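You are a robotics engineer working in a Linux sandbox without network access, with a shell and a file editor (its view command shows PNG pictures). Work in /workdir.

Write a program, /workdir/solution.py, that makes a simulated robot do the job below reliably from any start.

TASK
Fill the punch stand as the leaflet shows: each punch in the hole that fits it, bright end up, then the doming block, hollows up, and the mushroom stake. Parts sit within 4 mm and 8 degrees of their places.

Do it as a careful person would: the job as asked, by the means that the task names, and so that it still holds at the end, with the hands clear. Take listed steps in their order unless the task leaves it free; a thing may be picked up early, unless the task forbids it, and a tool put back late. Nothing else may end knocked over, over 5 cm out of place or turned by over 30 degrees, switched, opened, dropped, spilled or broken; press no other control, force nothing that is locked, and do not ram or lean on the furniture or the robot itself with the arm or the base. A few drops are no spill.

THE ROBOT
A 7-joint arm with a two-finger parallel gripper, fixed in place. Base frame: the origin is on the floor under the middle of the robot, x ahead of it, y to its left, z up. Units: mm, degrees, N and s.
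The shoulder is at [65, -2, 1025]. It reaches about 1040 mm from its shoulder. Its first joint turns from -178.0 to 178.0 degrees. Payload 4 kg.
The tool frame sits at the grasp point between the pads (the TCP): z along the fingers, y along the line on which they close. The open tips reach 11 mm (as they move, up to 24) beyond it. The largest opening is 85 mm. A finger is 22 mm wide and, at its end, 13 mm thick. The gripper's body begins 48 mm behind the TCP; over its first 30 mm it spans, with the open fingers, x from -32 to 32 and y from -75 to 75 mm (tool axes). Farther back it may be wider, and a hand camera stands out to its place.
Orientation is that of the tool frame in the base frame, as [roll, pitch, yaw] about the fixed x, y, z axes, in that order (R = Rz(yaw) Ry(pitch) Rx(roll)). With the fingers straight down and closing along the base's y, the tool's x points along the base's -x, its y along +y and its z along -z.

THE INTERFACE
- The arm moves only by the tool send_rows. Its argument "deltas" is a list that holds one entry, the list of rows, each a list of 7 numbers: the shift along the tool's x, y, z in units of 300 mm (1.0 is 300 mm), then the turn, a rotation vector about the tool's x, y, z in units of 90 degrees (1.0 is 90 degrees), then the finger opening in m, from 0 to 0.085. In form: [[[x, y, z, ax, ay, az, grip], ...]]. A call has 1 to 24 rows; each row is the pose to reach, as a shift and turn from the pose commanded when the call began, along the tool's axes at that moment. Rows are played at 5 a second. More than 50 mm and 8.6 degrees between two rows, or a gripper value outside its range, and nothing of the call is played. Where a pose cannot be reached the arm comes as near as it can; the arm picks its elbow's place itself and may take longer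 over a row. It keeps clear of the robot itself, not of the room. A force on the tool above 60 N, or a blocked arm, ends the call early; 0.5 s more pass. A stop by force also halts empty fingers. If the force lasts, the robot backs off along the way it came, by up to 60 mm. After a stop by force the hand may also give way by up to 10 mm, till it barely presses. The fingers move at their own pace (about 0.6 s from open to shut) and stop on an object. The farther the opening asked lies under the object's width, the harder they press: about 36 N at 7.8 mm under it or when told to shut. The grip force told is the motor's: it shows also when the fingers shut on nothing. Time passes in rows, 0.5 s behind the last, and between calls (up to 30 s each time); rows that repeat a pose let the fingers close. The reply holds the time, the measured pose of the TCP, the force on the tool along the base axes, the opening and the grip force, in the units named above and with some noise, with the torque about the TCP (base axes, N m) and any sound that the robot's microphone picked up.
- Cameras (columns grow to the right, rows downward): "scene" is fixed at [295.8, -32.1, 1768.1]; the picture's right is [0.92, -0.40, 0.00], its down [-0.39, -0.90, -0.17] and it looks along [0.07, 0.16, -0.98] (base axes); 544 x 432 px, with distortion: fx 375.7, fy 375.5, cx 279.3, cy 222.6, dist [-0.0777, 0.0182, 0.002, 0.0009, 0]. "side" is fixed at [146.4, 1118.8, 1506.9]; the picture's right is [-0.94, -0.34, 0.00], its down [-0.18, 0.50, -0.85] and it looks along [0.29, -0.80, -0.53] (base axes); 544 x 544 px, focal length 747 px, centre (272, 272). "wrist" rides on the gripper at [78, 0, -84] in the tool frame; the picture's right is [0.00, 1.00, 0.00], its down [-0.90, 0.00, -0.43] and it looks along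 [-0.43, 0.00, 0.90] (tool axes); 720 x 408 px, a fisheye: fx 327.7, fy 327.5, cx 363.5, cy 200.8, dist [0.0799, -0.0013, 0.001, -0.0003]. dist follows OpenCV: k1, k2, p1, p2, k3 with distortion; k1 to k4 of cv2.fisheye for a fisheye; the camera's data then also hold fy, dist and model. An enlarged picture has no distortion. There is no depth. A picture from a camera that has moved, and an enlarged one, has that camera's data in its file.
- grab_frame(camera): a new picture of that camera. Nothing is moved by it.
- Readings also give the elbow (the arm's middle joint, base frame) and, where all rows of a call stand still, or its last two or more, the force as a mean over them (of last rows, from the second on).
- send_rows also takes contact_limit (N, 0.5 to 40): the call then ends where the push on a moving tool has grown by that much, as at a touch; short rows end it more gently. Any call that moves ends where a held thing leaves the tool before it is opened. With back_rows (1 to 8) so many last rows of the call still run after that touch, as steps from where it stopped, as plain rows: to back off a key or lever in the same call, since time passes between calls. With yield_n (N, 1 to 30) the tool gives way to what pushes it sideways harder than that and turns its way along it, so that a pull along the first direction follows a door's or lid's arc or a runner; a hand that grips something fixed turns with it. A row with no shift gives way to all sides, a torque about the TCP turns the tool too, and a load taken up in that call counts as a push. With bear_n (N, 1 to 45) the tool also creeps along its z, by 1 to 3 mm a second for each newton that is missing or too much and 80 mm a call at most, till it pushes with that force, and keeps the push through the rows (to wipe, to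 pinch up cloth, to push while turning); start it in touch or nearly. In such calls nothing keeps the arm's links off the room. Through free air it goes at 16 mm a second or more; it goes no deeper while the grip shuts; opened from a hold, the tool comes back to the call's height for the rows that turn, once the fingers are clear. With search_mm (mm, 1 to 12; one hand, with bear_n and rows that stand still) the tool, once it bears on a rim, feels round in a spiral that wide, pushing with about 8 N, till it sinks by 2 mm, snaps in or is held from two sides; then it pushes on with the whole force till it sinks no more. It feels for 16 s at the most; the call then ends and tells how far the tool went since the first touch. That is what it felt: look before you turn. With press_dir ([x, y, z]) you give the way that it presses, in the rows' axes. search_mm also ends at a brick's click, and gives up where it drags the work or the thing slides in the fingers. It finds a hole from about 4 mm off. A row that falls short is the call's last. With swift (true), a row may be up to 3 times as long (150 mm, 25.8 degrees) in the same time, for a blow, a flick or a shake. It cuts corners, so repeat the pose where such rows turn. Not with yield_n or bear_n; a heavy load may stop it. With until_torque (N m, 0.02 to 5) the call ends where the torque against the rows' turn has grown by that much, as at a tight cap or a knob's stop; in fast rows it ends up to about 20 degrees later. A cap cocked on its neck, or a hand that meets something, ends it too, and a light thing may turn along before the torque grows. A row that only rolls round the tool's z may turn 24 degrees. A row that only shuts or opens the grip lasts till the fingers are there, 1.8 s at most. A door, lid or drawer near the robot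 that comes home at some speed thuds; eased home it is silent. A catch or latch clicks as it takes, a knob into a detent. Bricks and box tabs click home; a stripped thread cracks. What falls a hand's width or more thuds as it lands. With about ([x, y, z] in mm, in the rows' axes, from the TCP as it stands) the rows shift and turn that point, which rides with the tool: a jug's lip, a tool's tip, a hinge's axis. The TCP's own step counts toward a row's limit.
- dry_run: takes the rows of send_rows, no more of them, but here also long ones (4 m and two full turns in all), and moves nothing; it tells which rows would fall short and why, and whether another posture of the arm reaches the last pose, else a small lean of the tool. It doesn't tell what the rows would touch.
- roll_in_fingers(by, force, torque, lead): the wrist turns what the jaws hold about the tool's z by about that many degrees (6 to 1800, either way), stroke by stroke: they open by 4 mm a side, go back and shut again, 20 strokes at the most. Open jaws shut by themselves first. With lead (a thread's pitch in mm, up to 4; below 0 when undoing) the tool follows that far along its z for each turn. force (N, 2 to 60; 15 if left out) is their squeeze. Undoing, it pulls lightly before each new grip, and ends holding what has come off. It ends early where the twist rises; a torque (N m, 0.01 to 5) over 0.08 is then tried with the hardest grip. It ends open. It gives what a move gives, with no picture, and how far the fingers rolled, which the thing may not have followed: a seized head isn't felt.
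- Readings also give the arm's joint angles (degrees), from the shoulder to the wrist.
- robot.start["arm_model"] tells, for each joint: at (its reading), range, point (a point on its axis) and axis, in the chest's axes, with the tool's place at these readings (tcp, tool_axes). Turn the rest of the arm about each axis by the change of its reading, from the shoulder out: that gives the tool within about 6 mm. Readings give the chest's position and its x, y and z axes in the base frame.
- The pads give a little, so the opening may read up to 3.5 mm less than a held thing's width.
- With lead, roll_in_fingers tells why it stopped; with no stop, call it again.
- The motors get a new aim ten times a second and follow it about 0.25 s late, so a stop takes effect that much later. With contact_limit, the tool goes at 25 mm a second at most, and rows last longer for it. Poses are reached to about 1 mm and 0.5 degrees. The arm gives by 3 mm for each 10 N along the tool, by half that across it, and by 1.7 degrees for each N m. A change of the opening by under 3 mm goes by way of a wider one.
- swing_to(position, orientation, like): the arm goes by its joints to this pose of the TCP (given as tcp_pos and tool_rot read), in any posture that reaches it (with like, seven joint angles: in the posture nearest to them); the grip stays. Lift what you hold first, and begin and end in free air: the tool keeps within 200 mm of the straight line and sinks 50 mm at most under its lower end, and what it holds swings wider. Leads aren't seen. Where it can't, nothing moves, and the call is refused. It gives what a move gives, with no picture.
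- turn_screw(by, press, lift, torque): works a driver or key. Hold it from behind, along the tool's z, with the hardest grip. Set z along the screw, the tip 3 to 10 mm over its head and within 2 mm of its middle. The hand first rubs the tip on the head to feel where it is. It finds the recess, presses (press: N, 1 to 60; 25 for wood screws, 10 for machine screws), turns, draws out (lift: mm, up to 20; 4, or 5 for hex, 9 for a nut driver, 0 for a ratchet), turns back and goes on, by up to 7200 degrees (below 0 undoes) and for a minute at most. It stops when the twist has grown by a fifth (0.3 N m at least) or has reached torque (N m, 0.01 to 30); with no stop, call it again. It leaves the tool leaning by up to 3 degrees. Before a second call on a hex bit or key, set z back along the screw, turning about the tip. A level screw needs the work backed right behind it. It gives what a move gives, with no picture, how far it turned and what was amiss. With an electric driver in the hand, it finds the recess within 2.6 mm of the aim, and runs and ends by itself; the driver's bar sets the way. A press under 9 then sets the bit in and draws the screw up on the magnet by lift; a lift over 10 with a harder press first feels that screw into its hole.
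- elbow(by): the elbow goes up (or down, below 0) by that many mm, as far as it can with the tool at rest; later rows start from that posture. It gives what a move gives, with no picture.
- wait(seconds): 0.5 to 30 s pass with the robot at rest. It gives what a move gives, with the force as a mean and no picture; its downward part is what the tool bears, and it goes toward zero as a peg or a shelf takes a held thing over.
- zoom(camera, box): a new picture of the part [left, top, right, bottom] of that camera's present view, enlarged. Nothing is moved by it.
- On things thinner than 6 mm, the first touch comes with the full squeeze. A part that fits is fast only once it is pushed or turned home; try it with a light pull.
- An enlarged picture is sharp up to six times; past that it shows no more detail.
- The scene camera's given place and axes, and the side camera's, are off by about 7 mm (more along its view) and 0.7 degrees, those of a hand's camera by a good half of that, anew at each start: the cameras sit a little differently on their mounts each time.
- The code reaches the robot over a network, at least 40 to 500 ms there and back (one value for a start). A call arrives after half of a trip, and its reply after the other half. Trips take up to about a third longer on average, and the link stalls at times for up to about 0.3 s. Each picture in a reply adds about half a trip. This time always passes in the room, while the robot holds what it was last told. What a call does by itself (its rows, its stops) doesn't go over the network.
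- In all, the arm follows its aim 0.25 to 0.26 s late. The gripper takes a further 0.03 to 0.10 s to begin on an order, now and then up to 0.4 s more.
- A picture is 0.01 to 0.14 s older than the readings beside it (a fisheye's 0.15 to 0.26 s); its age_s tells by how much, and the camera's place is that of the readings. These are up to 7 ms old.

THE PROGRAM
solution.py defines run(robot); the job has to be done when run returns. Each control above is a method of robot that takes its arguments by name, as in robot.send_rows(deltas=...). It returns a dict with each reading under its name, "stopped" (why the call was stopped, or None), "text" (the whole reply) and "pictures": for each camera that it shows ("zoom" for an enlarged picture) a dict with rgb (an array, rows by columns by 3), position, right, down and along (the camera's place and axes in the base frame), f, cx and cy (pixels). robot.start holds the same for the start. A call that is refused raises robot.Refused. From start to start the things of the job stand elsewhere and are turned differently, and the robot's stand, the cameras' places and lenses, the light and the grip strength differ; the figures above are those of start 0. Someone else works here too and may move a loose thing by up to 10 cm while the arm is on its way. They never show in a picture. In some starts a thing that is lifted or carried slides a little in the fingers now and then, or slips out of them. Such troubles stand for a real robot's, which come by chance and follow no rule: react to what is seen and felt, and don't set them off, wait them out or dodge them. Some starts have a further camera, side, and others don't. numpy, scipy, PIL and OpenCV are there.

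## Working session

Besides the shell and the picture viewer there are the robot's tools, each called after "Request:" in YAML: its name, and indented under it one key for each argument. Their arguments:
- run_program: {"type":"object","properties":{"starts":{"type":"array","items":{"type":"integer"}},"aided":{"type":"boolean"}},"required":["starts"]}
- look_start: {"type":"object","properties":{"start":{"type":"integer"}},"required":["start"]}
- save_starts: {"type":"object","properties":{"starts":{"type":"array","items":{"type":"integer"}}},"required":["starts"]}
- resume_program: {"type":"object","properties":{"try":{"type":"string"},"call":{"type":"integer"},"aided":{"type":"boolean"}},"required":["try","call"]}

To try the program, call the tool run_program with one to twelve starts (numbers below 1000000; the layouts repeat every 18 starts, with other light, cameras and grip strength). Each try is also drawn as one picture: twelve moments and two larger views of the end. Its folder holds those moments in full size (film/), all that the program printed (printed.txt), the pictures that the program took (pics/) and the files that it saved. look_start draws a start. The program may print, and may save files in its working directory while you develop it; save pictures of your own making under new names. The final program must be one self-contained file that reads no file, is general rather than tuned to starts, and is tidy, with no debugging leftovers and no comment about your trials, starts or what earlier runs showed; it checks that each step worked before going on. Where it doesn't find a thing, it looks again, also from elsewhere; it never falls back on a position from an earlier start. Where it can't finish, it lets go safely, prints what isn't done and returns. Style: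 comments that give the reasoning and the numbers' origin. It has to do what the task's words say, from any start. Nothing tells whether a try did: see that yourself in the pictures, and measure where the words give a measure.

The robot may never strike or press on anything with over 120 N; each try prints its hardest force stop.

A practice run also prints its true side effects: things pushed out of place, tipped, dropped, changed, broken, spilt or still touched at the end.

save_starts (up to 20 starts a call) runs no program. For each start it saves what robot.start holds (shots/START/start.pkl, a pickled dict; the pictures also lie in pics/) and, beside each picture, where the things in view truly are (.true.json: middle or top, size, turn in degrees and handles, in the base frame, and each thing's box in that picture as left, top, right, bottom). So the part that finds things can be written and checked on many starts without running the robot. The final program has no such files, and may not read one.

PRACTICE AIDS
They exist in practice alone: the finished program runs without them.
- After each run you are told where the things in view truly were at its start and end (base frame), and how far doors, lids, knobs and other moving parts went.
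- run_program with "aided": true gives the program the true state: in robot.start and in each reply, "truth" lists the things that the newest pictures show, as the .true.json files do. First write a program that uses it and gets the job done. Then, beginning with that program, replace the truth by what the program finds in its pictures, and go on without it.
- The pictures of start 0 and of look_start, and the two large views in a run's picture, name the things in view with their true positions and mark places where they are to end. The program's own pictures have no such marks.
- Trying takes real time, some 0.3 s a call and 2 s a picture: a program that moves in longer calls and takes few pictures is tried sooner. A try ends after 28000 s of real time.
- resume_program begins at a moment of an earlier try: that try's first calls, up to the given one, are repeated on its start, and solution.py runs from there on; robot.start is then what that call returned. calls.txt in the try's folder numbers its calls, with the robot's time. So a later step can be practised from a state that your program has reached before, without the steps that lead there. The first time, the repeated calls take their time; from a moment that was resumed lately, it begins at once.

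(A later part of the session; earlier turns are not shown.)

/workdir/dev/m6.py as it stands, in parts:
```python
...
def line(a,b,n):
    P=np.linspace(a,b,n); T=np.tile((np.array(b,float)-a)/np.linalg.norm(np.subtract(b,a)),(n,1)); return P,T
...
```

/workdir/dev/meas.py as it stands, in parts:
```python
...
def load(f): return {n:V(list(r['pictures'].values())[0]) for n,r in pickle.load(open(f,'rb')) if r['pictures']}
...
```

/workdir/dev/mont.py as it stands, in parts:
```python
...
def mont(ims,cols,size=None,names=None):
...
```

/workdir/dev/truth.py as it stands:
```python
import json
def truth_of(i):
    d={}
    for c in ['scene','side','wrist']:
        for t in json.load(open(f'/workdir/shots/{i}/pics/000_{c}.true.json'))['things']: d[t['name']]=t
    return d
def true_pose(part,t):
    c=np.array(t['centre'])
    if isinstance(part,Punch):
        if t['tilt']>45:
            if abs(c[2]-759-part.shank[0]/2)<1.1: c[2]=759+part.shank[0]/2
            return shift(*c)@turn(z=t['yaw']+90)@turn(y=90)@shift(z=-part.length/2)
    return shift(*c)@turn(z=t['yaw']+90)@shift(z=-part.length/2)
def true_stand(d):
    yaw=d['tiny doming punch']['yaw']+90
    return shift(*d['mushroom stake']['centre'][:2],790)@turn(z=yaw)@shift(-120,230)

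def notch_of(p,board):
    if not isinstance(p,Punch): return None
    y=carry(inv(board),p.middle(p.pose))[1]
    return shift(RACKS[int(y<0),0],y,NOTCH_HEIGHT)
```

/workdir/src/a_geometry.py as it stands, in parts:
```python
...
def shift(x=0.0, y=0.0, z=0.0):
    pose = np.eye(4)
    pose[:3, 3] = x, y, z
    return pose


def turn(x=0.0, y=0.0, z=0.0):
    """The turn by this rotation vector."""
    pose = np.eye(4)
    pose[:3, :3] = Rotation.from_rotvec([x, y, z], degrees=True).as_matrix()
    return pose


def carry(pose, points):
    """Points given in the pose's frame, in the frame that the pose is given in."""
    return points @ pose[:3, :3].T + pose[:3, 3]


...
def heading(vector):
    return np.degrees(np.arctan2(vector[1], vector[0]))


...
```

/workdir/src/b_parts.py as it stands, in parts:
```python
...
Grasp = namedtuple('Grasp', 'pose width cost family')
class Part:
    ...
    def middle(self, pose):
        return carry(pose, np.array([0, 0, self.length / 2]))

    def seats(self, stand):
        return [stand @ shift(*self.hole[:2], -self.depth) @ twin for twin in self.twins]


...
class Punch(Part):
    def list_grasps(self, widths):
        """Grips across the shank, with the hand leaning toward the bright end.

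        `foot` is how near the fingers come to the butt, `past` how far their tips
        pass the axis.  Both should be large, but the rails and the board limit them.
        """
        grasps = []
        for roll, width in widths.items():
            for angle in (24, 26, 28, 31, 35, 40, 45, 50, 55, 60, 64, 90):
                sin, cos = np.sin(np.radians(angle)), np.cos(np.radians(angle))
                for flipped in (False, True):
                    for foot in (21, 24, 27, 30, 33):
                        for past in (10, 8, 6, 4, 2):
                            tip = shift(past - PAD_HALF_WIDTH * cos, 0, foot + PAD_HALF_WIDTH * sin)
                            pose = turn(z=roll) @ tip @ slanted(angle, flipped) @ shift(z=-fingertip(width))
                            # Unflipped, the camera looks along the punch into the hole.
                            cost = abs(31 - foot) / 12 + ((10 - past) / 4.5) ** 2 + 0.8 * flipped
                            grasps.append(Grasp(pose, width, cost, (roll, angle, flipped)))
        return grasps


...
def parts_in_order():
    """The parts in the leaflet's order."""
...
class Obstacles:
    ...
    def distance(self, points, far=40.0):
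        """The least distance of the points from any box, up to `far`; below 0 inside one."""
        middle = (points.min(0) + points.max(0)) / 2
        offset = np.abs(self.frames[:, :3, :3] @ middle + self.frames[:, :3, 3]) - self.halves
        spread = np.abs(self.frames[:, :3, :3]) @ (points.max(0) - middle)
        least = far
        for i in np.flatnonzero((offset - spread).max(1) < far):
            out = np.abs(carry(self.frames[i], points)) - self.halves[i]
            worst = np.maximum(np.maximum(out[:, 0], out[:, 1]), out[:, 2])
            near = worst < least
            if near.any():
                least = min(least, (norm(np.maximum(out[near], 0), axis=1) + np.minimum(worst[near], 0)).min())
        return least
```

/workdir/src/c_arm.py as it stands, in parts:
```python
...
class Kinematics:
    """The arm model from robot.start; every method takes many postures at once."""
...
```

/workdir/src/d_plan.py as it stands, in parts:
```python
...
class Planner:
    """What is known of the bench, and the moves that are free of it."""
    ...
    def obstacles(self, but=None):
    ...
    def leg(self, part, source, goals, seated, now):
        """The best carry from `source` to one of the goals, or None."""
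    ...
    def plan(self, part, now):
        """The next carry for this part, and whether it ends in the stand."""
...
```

```bash
cd /workdir; python3 - <<'E'
b=open('src/b_parts.py').read()
b=b.replace("grasps.append(Grasp(pose, width, cost, (roll, angle, flipped)))","grasps.append(Grasp(pose, width, cost, (roll, angle, flipped, angle == 90 and foot)))")
i=b.index("        middle = (points.min(0)"); j=b.index("        return least")
b=b[:i]+"""        points = np.ascontiguousarray(points.T)
        low, high = points.min(1), points.max(1)
        turns, offsets = self.frames[:, :3, :3], self.frames[:, :3, 3]
        apart = np.abs(turns @ (low + high) / 2 + offsets) - self.halves - np.abs(turns) @ (high - low) / 2
        least = far
        for i in np.flatnonzero(apart.max(1) < far):
            out = np.abs(turns[i] @ points + offsets[i, :, None]) - self.halves[i, :, None]
            worst = out.max(0)
            near = worst < least
            if near.any():
                least = min(least, (norm(np.maximum(out[:, near], 0), axis=0) + np.minimum(worst[near], 0)).min())
"""+b[j:]
open('src/b_parts.py','w').write(b)
E
cat > dev/k5.py <<'E'
# Monte Carlo: a part dropped somewhere; can the planner get it seated?
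import pickle,time,sys
for f in 'a_geometry b_parts c_arm d_plan'.split(): exec(open(f'src/{f}.py').read())
exec(open('dev/truth.py').read())
np.set_printoptions(precision=0,suppress=True,linewidth=170)
parts=parts_in_order()
for seed in range(int(sys.argv[1]),int(sys.argv[2])):
    rng=np.random.default_rng(seed); i=rng.integers(18); k=rng.integers(10)
    st=pickle.load(open(f'shots/{i}/start.pkl','rb')); K=Kinematics(st); d=truth_of(i)
    P=Planner(K,parts); P.stand=true_stand(d); P.board=P.stand@shift(25,0,-45)
    for p in parts:
        p.pose=true_pose(p,d[p.name]); p.notch=notch_of(p,P.board)
    for p in parts[:k]: p.pose=p.seats(P.stand)[0]
    p=parts[k]; ob=P.obstacles(but=p); home=p.middle(p.pose); seat=p.middle(p.seats(P.stand)[0])
    while True:
        c=home+(seat-home)*rng.uniform(0,1)**2+rng.normal(0,35,3)
        ly=p.lying[0] if k<8 and rng.uniform()<0.8 else p.lying[rng.integers(len(p.lying))]
        T=shift(*c)@turn(z=rng.uniform(0,360))@ly@shift(z=-p.length/2)
        if p.is_round: T=T@turn(y=-2)
        low=carry(T,np.vstack(p.solids))[:,2].min(); b=carry(inv(P.stand),c)
        z=790 if abs(b[0])<85 and abs(b[1])<115 else 762.6 if abs(b[0]+30)<12 and 165<abs(b[1])<345 else 745 if abs(b[0]-25)<185 and abs(b[1])<370 else 730
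        T=shift(z=z-low)@T
        if ob.distance(carry(shift(z=3)@T,p.points))>0 and b[0]>-160: break
    p.pose=T; now=np.array(st['joint angles']); out=[]; t=time.time()
    for n in range(4):
        try: leg,seated=P.plan(p,now)
        except Setback as e: out.append('FAIL'); break
        out.append((leg.grasp.family[:3],round(float(leg.grasp.cost),1),'seat' if seated else 'rest')); p.pose=leg.goal; now=leg.over
        if seated: break
    print(seed,i,p.name[:12],b[:2],z,'yaw',round(heading(P.stand[:3,:3].T@T[:3,2])),out,round(time.time()-t),flush=True)
E
export OMP_NUM_THREADS=1 OPENBLAS_NUM_THREADS=1; (timeout 550 python3 dev/k5.py 0 45 > /tmp/k_a.txt 2>&1 &) ; timeout 550 python3 dev/k5.py 45 90 > /tmp/k_b.txt 2>&1; sleep 10; cat /tmp/k_a.txt /tmp/k_b.txt | tr -d "'" 
```

```text
0 15 slim planish [-32. -32.] 790 yaw 140 [((0, 24, False), 3.2, seat)] 1
1 8 wide liner [  9. -27.] 790 yaw -62 [FAIL] 20
2 15 medium domin [127.   3.] 745 yaw 62 [((0, 64, False), 0.9, seat)] 1
3 14 tiny doming  [-125.  241.] 745 yaw -160 [((0, 55, False), 1.9, seat)] 2
4 13 mushroom sta [  84. -247.] 745 yaw 0 [((0, 0, True), 0.0, seat)] 2
5 12 doming block [107. 296.] 745 yaw 84 [FAIL] 9
6 8 wide liner [-111. -162.] 745 yaw -115 [((0, 40, False), 1.9, seat)] 1
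7 17 slim planish [-15. -97.] 790 yaw -64 [((270, 45, False), 1.0, rest), ((270, 26, False), 0.4, seat)] 8
8 12 big doming p [  -3. -102.] 790 yaw 158 [((0, 64, False), 0.3, seat)] 3
9 7 doming block [ 73. 320.] 745 yaw -50 [FAIL] 9
10 13 mushroom sta [  62. -206.] 745 yaw 0 [((0, 0, True), 0.0, seat)] 1
11 2 small doming [ -42. -342.] 762.6 yaw 124 [((0, 55, False), 1.0, seat)] 2
12 11 medium domin [29. -8.] 790 yaw -75 [((0, 45, False), 0.9, seat)] 4
13 16 doming block [175. 311.] 745 yaw -67 [FAIL] 8
14 2 doming block [84. 97.] 790 yaw 23 [FAIL] 8
15 16 slim planish [ -19. -267.] 762.6 yaw -20 [((0, 90, False), 3.2, rest), ((0, 24, True), 2.2, seat)] 2
16 9 wide liner [  16. -106.] 790 yaw -45 [FAIL] 16
17 13 doming block [-29. 260.] 762.6 yaw -143 [((270, 45, False), 1.0, rest), ((0, 0, False), 0.0, seat)] 1
18 16 big doming p [ 47. -85.] 790 yaw -33 [((0, 64, False), 0.3, seat)] 1
19 10 narrow liner [-10.  92.] 790 yaw -124 [((0, 40, False), 3.2, seat)] 1
20 16 medium domin [10. 17.] 790 yaw 109 [FAIL] 5
21 5 broad planis [-43.  99.] 790 yaw -86 [((0, 90, False), 3.7, rest), ((0, 31, True), 4.0, seat)] 7
22 13 big doming p [  47. -202.] 745 yaw -147 [((0, 64, False), 0.5, seat)] 1
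23 0 slim planish [ -33. -280.] 762.6 yaw -93 [((0, 24, True), 4.0, seat)] 1
24 6 big doming p [  53. -182.] 745 yaw -31 [((0, 90, False), 0.3, rest), ((0, 64, True), 1.1, seat)] 2
25 9 small doming [ -57. -408.] 730 yaw -3 [((0, 64, False), 1.0, seat)] 1
26 15 narrow liner [ 22. 242.] 745 yaw 73 [FAIL] 18
27 0 slim planish [ -41. -313.] 762.6 yaw -50 [((0, 90, False), 3.2, rest), ((0, 24, True), 2.2, seat)] 5
28 11 doming block [-31.  64.] 790 yaw -45 [FAIL] 8
29 16 tiny doming  [  6. 145.] 745 yaw -6 [FAIL] 5
30 1 medium domin [47. -6.] 790 yaw 156 [FAIL] 3
31 9 mushroom sta [  87. -171.] 745 yaw -142 [FAIL] 4
32 15 small doming [ 18. -11.] 790 yaw 15 [((0, 64, False), 1.0, seat)] 1
33 15 narrow liner [ 41. 233.] 745 yaw 41 [FAIL] 17
45 16 wide liner [-13. -91.] 790 yaw -73 [((0, 28, False), 1.9, seat)] 1
46 9 mushroom sta [  21. -107.] 790 yaw -82 [((330, 30, True), 1.7, seat)] 12
47 1 broad planis [-77. -11.] 790 yaw 72 [((0, 64, False), 3.2, rest), ((0, 35, False), 0.8, seat)] 3
48 2 big doming p [   0. -151.] 745 yaw 171 [FAIL] 2
49 0 big doming p [  68. -158.] 745 yaw 20 [((0, 90, False), 1.1, rest), ((0, 55, True), 0.9, seat)] 2
50 14 broad planis [-49.  32.] 790 yaw 58 [((0, 90, False), 3.2, rest), ((0, 35, False), 0.8, seat)] 3
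51 6 mushroom sta [ 107. -170.] 745 yaw 0 [((180, 0, False), 0.0, seat)] 1
52 17 slim planish [ -20. -195.] 762.6 yaw 6 [((270, 60, False), 0.8, rest), ((270, 26, False), 0.4, seat)] 7
53 13 tiny doming  [ 44. 100.] 790 yaw -65 [((0, 64, False), 1.9, seat)] 3
54 5 medium domin [ 42. 293.] 745 yaw -120 [((0, 60, False), 0.9, seat)] 2
55 17 doming block [-20. 414.] 730 yaw -177 [FAIL] 9
56 6 broad planis [ 38. 262.] 745 yaw -142 [((0, 35, True), 4.8, seat)] 1
57 1 slim planish [  -2. -112.] 790 yaw -18 [((0, 90, False), 3.2, rest), ((0, 35, False), 0.8, seat)] 5
58 9 big doming p [  92. -161.] 745 yaw -115 [((0, 90, False), 0.3, rest), ((0, 55, True), 0.9, seat)] 3
59 14 wide liner [ -68. -110.] 790 yaw 170 [((0, 64, False), 1.9, seat)] 0
60 3 big doming p [ 40. -55.] 790 yaw -156 [FAIL] 2
61 7 big doming p [  40. -144.] 745 yaw 7 [FAIL] 2
62 8 slim planish [ -32. -227.] 762.6 yaw 32 [((0, 90, False), 3.2, rest), ((0, 45, False), 0.6, seat)] 3
63 8 wide liner [-58.  33.] 790 yaw 132 [((0, 31, False), 1.9, seat)] 1
64 9 mushroom sta [  23. -160.] 745 yaw 0 [((90, 0, False), 0.0, seat)] 0
65 3 tiny doming  [ 39. 101.] 790 yaw 52 [((0, 64, False), 1.9, seat)] 1
66 16 mushroom sta [  99. -183.] 745 yaw 50 [((0, 45, True), 1.0, seat)] 0
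67 14 narrow liner [-22.  76.] 790 yaw 127 [((0, 31, False), 3.2, seat)] 1
68 8 narrow liner [ -8. 153.] 745 yaw -166 [FAIL] 18
69 0 wide liner [  75. -156.] 745 yaw 157 [FAIL] 15
70 11 big doming p [  38. -171.] 745 yaw 75 [FAIL] 2
71 17 medium domin [ 42. 111.] 790 yaw 15 [FAIL] 5
72 17 doming block [ 15. 339.] 745 yaw -154 [((180, 30, True), 0.7, rest), ((0, 0, False), 0.0, seat)] 2
73 14 narrow liner [ 52. 168.] 745 yaw 87 [((0, 90, False), 3.2, rest), ((0, 45, False), 0.5, seat)] 1
74 3 doming block [-82. 212.] 745 yaw 1 [((180, 45, False), 1.0, rest), ((0, 0, False), 0.0, seat)] 2
75 11 medium domin [-36. 327.] 762.6 yaw -11 [((0, 90, False), 0.9, rest), ((0, 50, False), 0.3, seat)] 5
76 10 doming block [-40.  -9.] 790 yaw -25 [((0, 90, True), 2.8, rest), ((0, 30, False), 2.5, seat)] 4
77 1 broad planis [76. 82.] 790 yaw -72 [FAIL] 11
78 13 narrow liner [-19.  83.] 790 yaw 137 [((0, 28, False), 3.2, seat)] 1
79 1 mushroom sta [-31. -90.] 790 yaw 0 [((90, 0, True), 0.0, seat)] 0
80 16 broad planis [ 10. 187.] 745 yaw -91 [FAIL] 11
81 1 narrow liner [-41. 301.] 762.6 yaw 147 [((0, 31, False), 3.2, seat)] 1
82 12 mushroom sta [  35. -137.] 745 yaw 0 [((0, 0, False), 0.0, seat)] 0
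83 13 big doming p [ 48. -86.] 790 yaw 94 [((0, 64, False), 0.3, seat)] 1
84 11 broad planis [-55.  20.] 790 yaw 80 [((0, 90, False), 3.2, rest), ((0, 28, True), 1.6, seat)] 2
85 12 tiny doming  [28. 42.] 790 yaw 89 [((0, 64, False), 1.9, seat)] 1
86 17 slim planish [ -19. -321.] 762.6 yaw 123 [((0, 90, False), 3.2, rest), ((0, 24, True), 2.2, seat)] 5
87 11 wide liner [7. 8.] 790 yaw -166 [((0, 64, True), 2.7, seat)] 2
88 9 medium domin [-24. 168.] 762.6 yaw 62 [((0, 55, False), 0.9, seat)] 2
89 15 wide liner [  8. -68.] 790 yaw 110 [FAIL] 15
```

```bash
cd /workdir; cat > dev/show.py <<'E'
import sys,pickle,cv2,numpy as np
sys.path.insert(0,'dev'); from mont import mont
L=pickle.load(open(sys.argv[1]+'/log.pkl','rb')); tags=sys.argv[5].split(',')
S=[(i,e) for i,e in enumerate(L) if e['tag'] in tags or str(i) in tags]
a=int(sys.argv[6]) if len(sys.argv)>6 else 0
S=S[a:a+(int(sys.argv[7]) if len(sys.argv)>7 else 24)]
cv2.imwrite(sys.argv[2],mont([cv2.imdecode(e['pic']['png'],1)[...,::-1] for i,e in S],int(sys.argv[3]),int(sys.argv[4]),[f"{i} {e['tag']} {e.get('k','')}" for i,e in S]))
E
python3 dev/show.py runs/006_start0 v/a.png 6 320 before,over,after; python3 dev/show.py runs/006_start8 v/b.png 6 320 scene,wide,stand,top,side,end
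```

```text
(no output)
```

View /workdir/v/a.png

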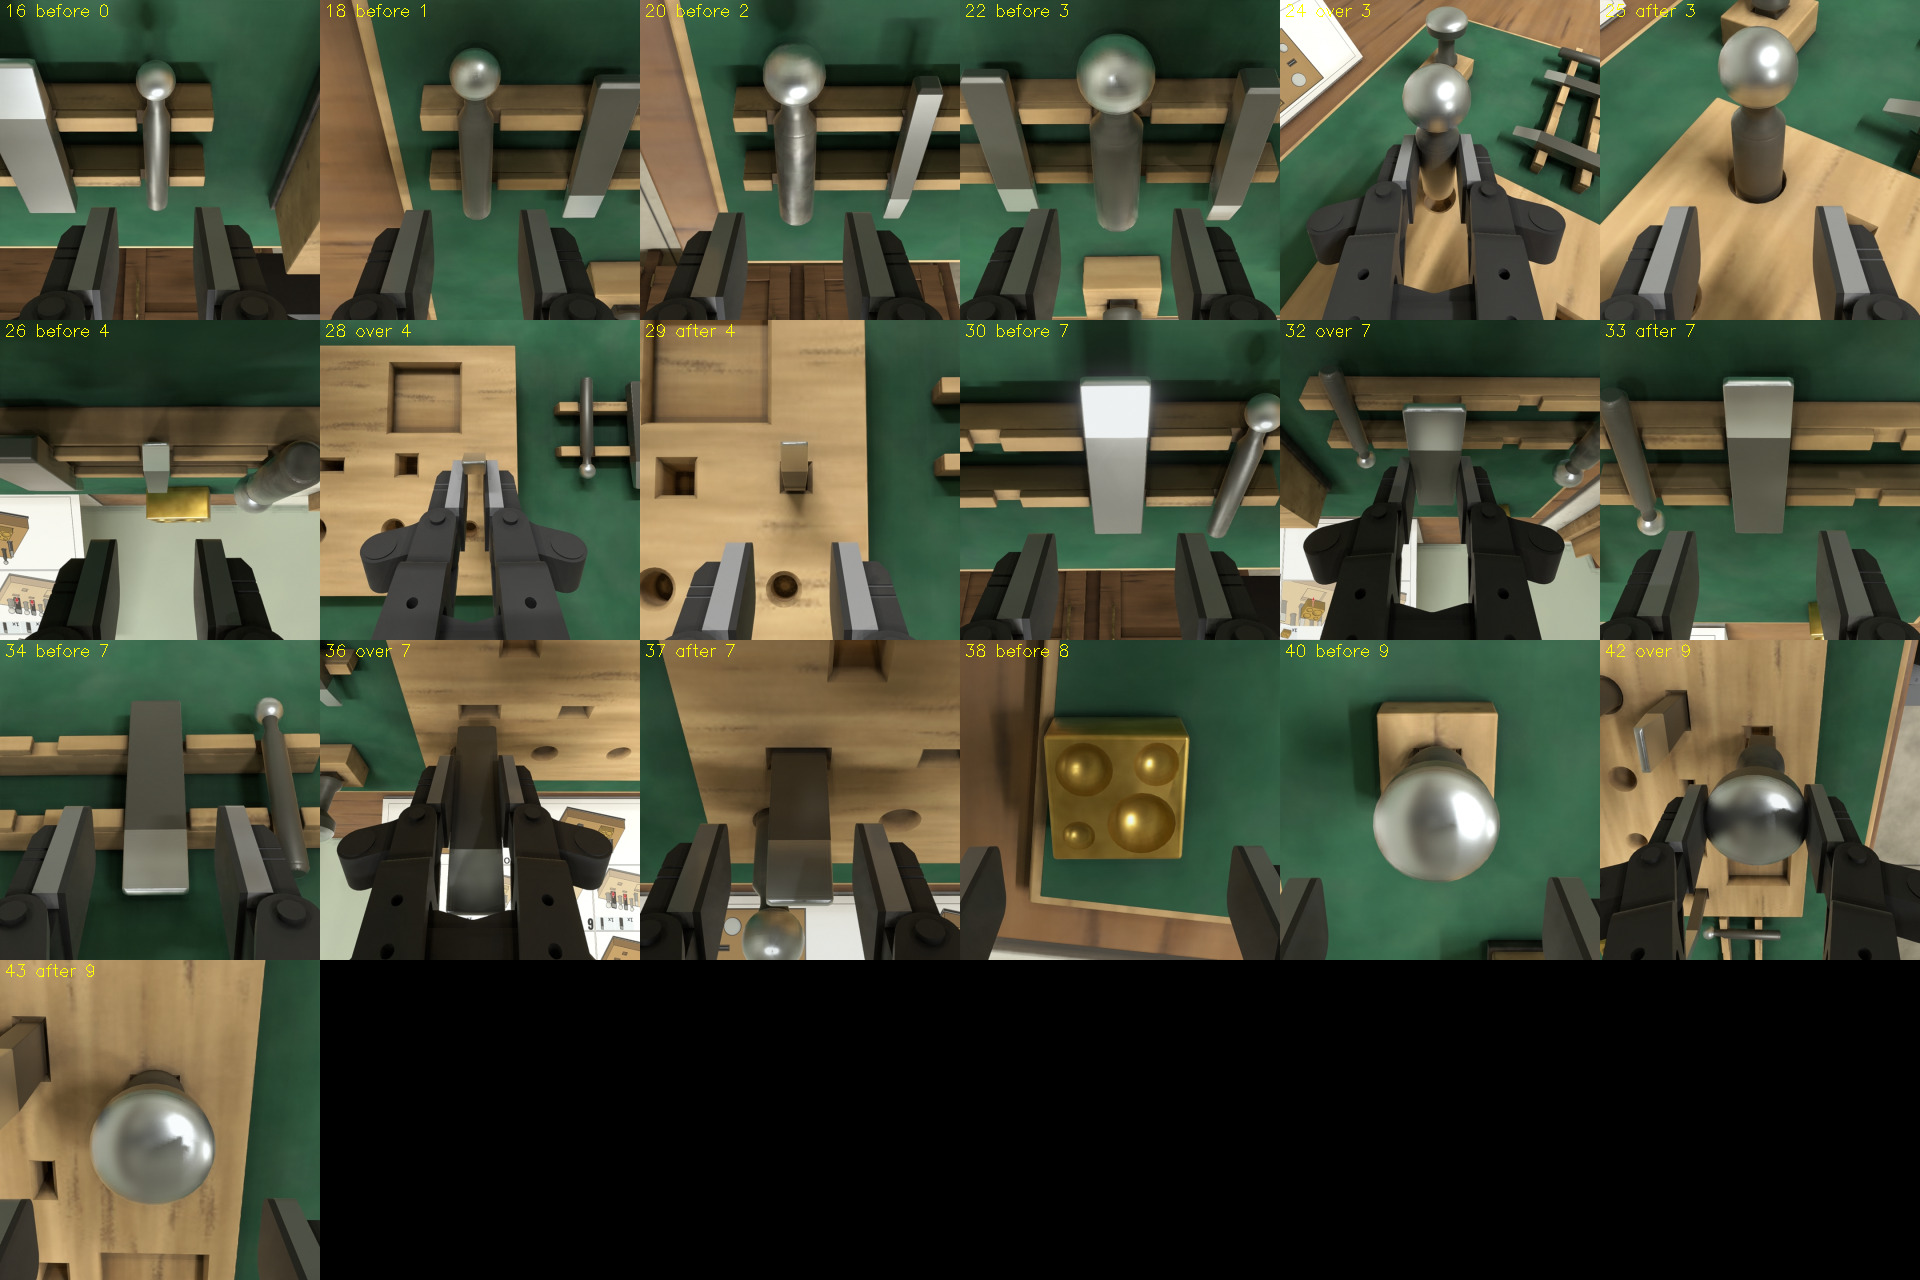

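View /workdir/v/b.png

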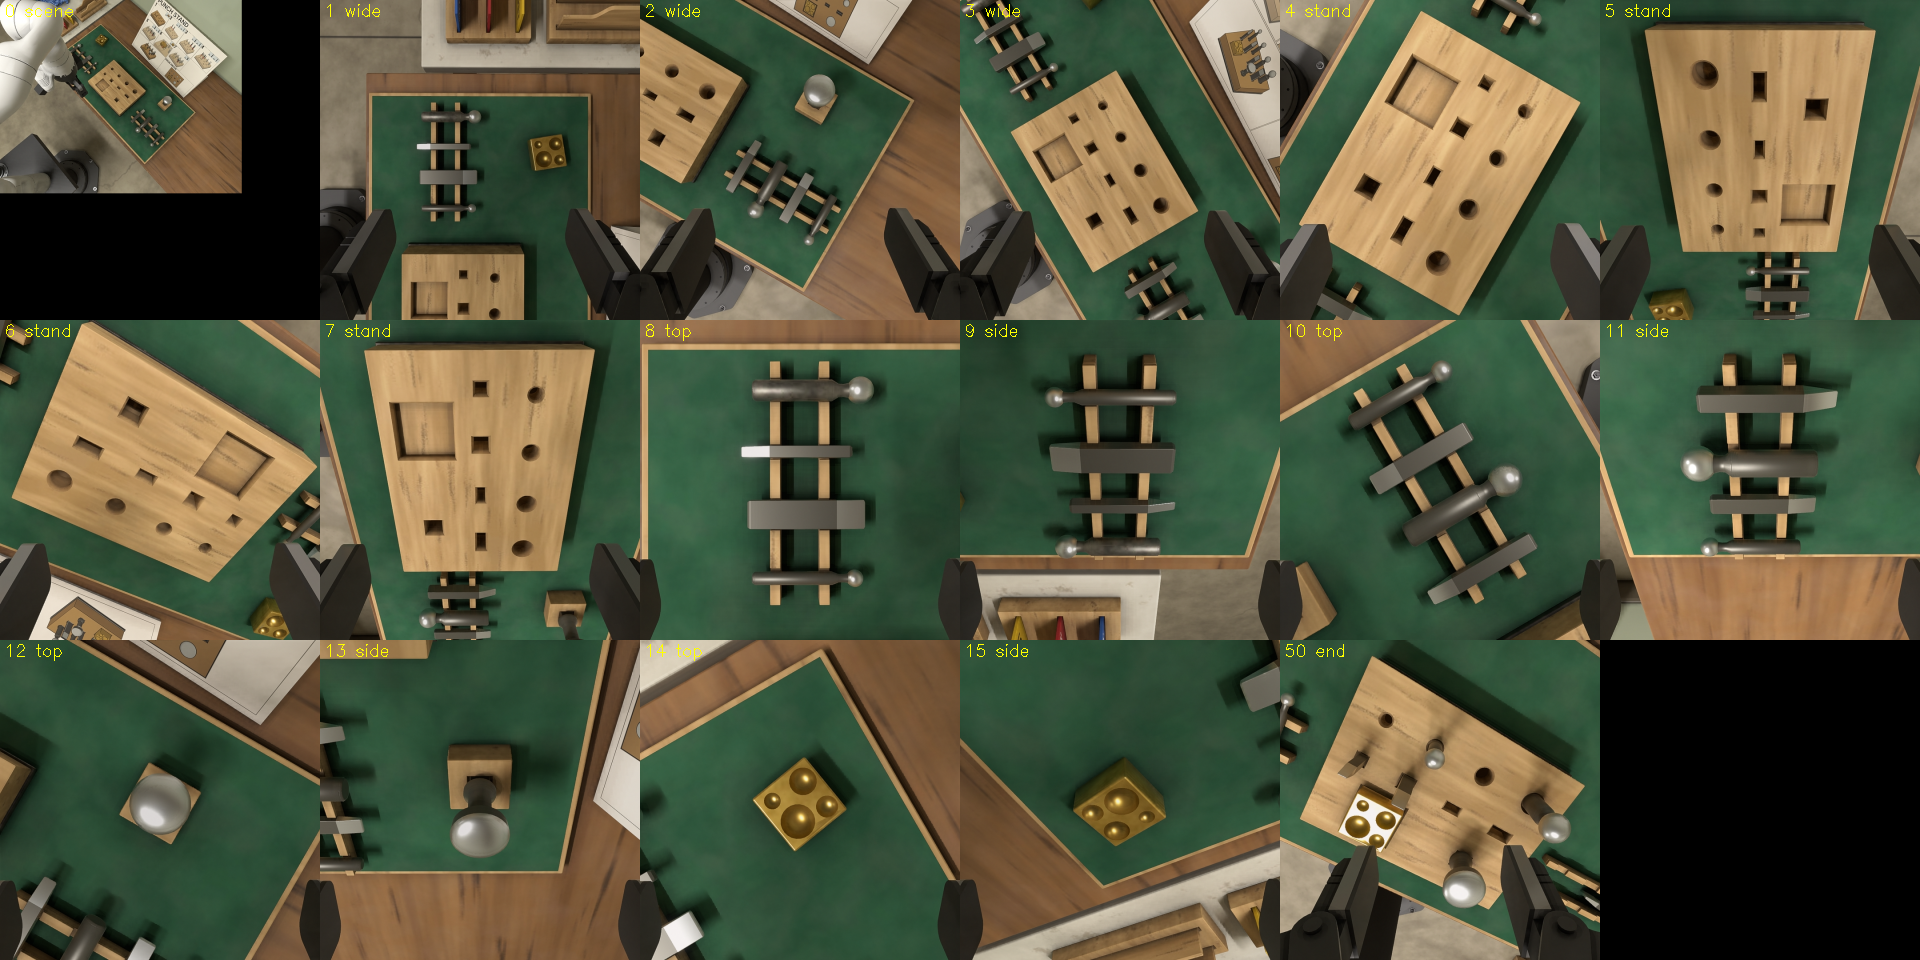

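```bash
cd /workdir; cat > dev/c1.py <<'E'
import sys,pickle,cv2,numpy as np
sys.path.insert(0,'dev'); from mont import mont
ims=[]
L0=pickle.load(open('runs/006_start0/log.pkl','rb')); L8=pickle.load(open('runs/006_start8/log.pkl','rb')); L11=dict(pickle.load(open('runs/004_start11/log.pkl','rb')))
P=[cv2.imdecode(e['pic']['png'],1) for e in (L0[1],L0[-1],L8[2],L8[-1])]+[L11['S3']['pictures']['zoom']['rgb']]
rows=[[],[],[],[]]
for rgb in P:
    im=np.log(cv2.GaussianBlur(rgb.astype(np.float32),(0,0),1.5)+8); a=im[...,0]-im[...,1]; b=im[...,1]-im[...,2]
    h=np.histogram2d(b.ravel(),a.ravel(),bins=180,range=[[-0.5,1.5],[-1,1]])[0]; h=cv2.resize((np.log1p(h)*30).clip(0,255).astype(np.uint8),(720,720),interpolation=0); h=cv2.cvtColor(h,8)
    for k in range(0,721,72): cv2.line(h,(k,0),(k,720),(0,90,0)); cv2.line(h,(0,k),(720,k),(0,90,0))
    cv2.circle(h,(360,180),6,(0,0,255),2)
    rows[0].append(rgb[...,::-1]); rows[1].append(cv2.applyColorMap(((a+0.8)/1.4*255).clip(0,255).astype(np.uint8),cv2.COLORMAP_TURBO)); rows[2].append(cv2.applyColorMap(((b+0.2)/1.4*255).clip(0,255).astype(np.uint8),cv2.COLORMAP_TURBO)); rows[3].append(h)
cv2.imwrite('v/a.png',mont(sum(rows,[]),5,380))
E
python3 dev/c1.py
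```

```text
(no output)
```

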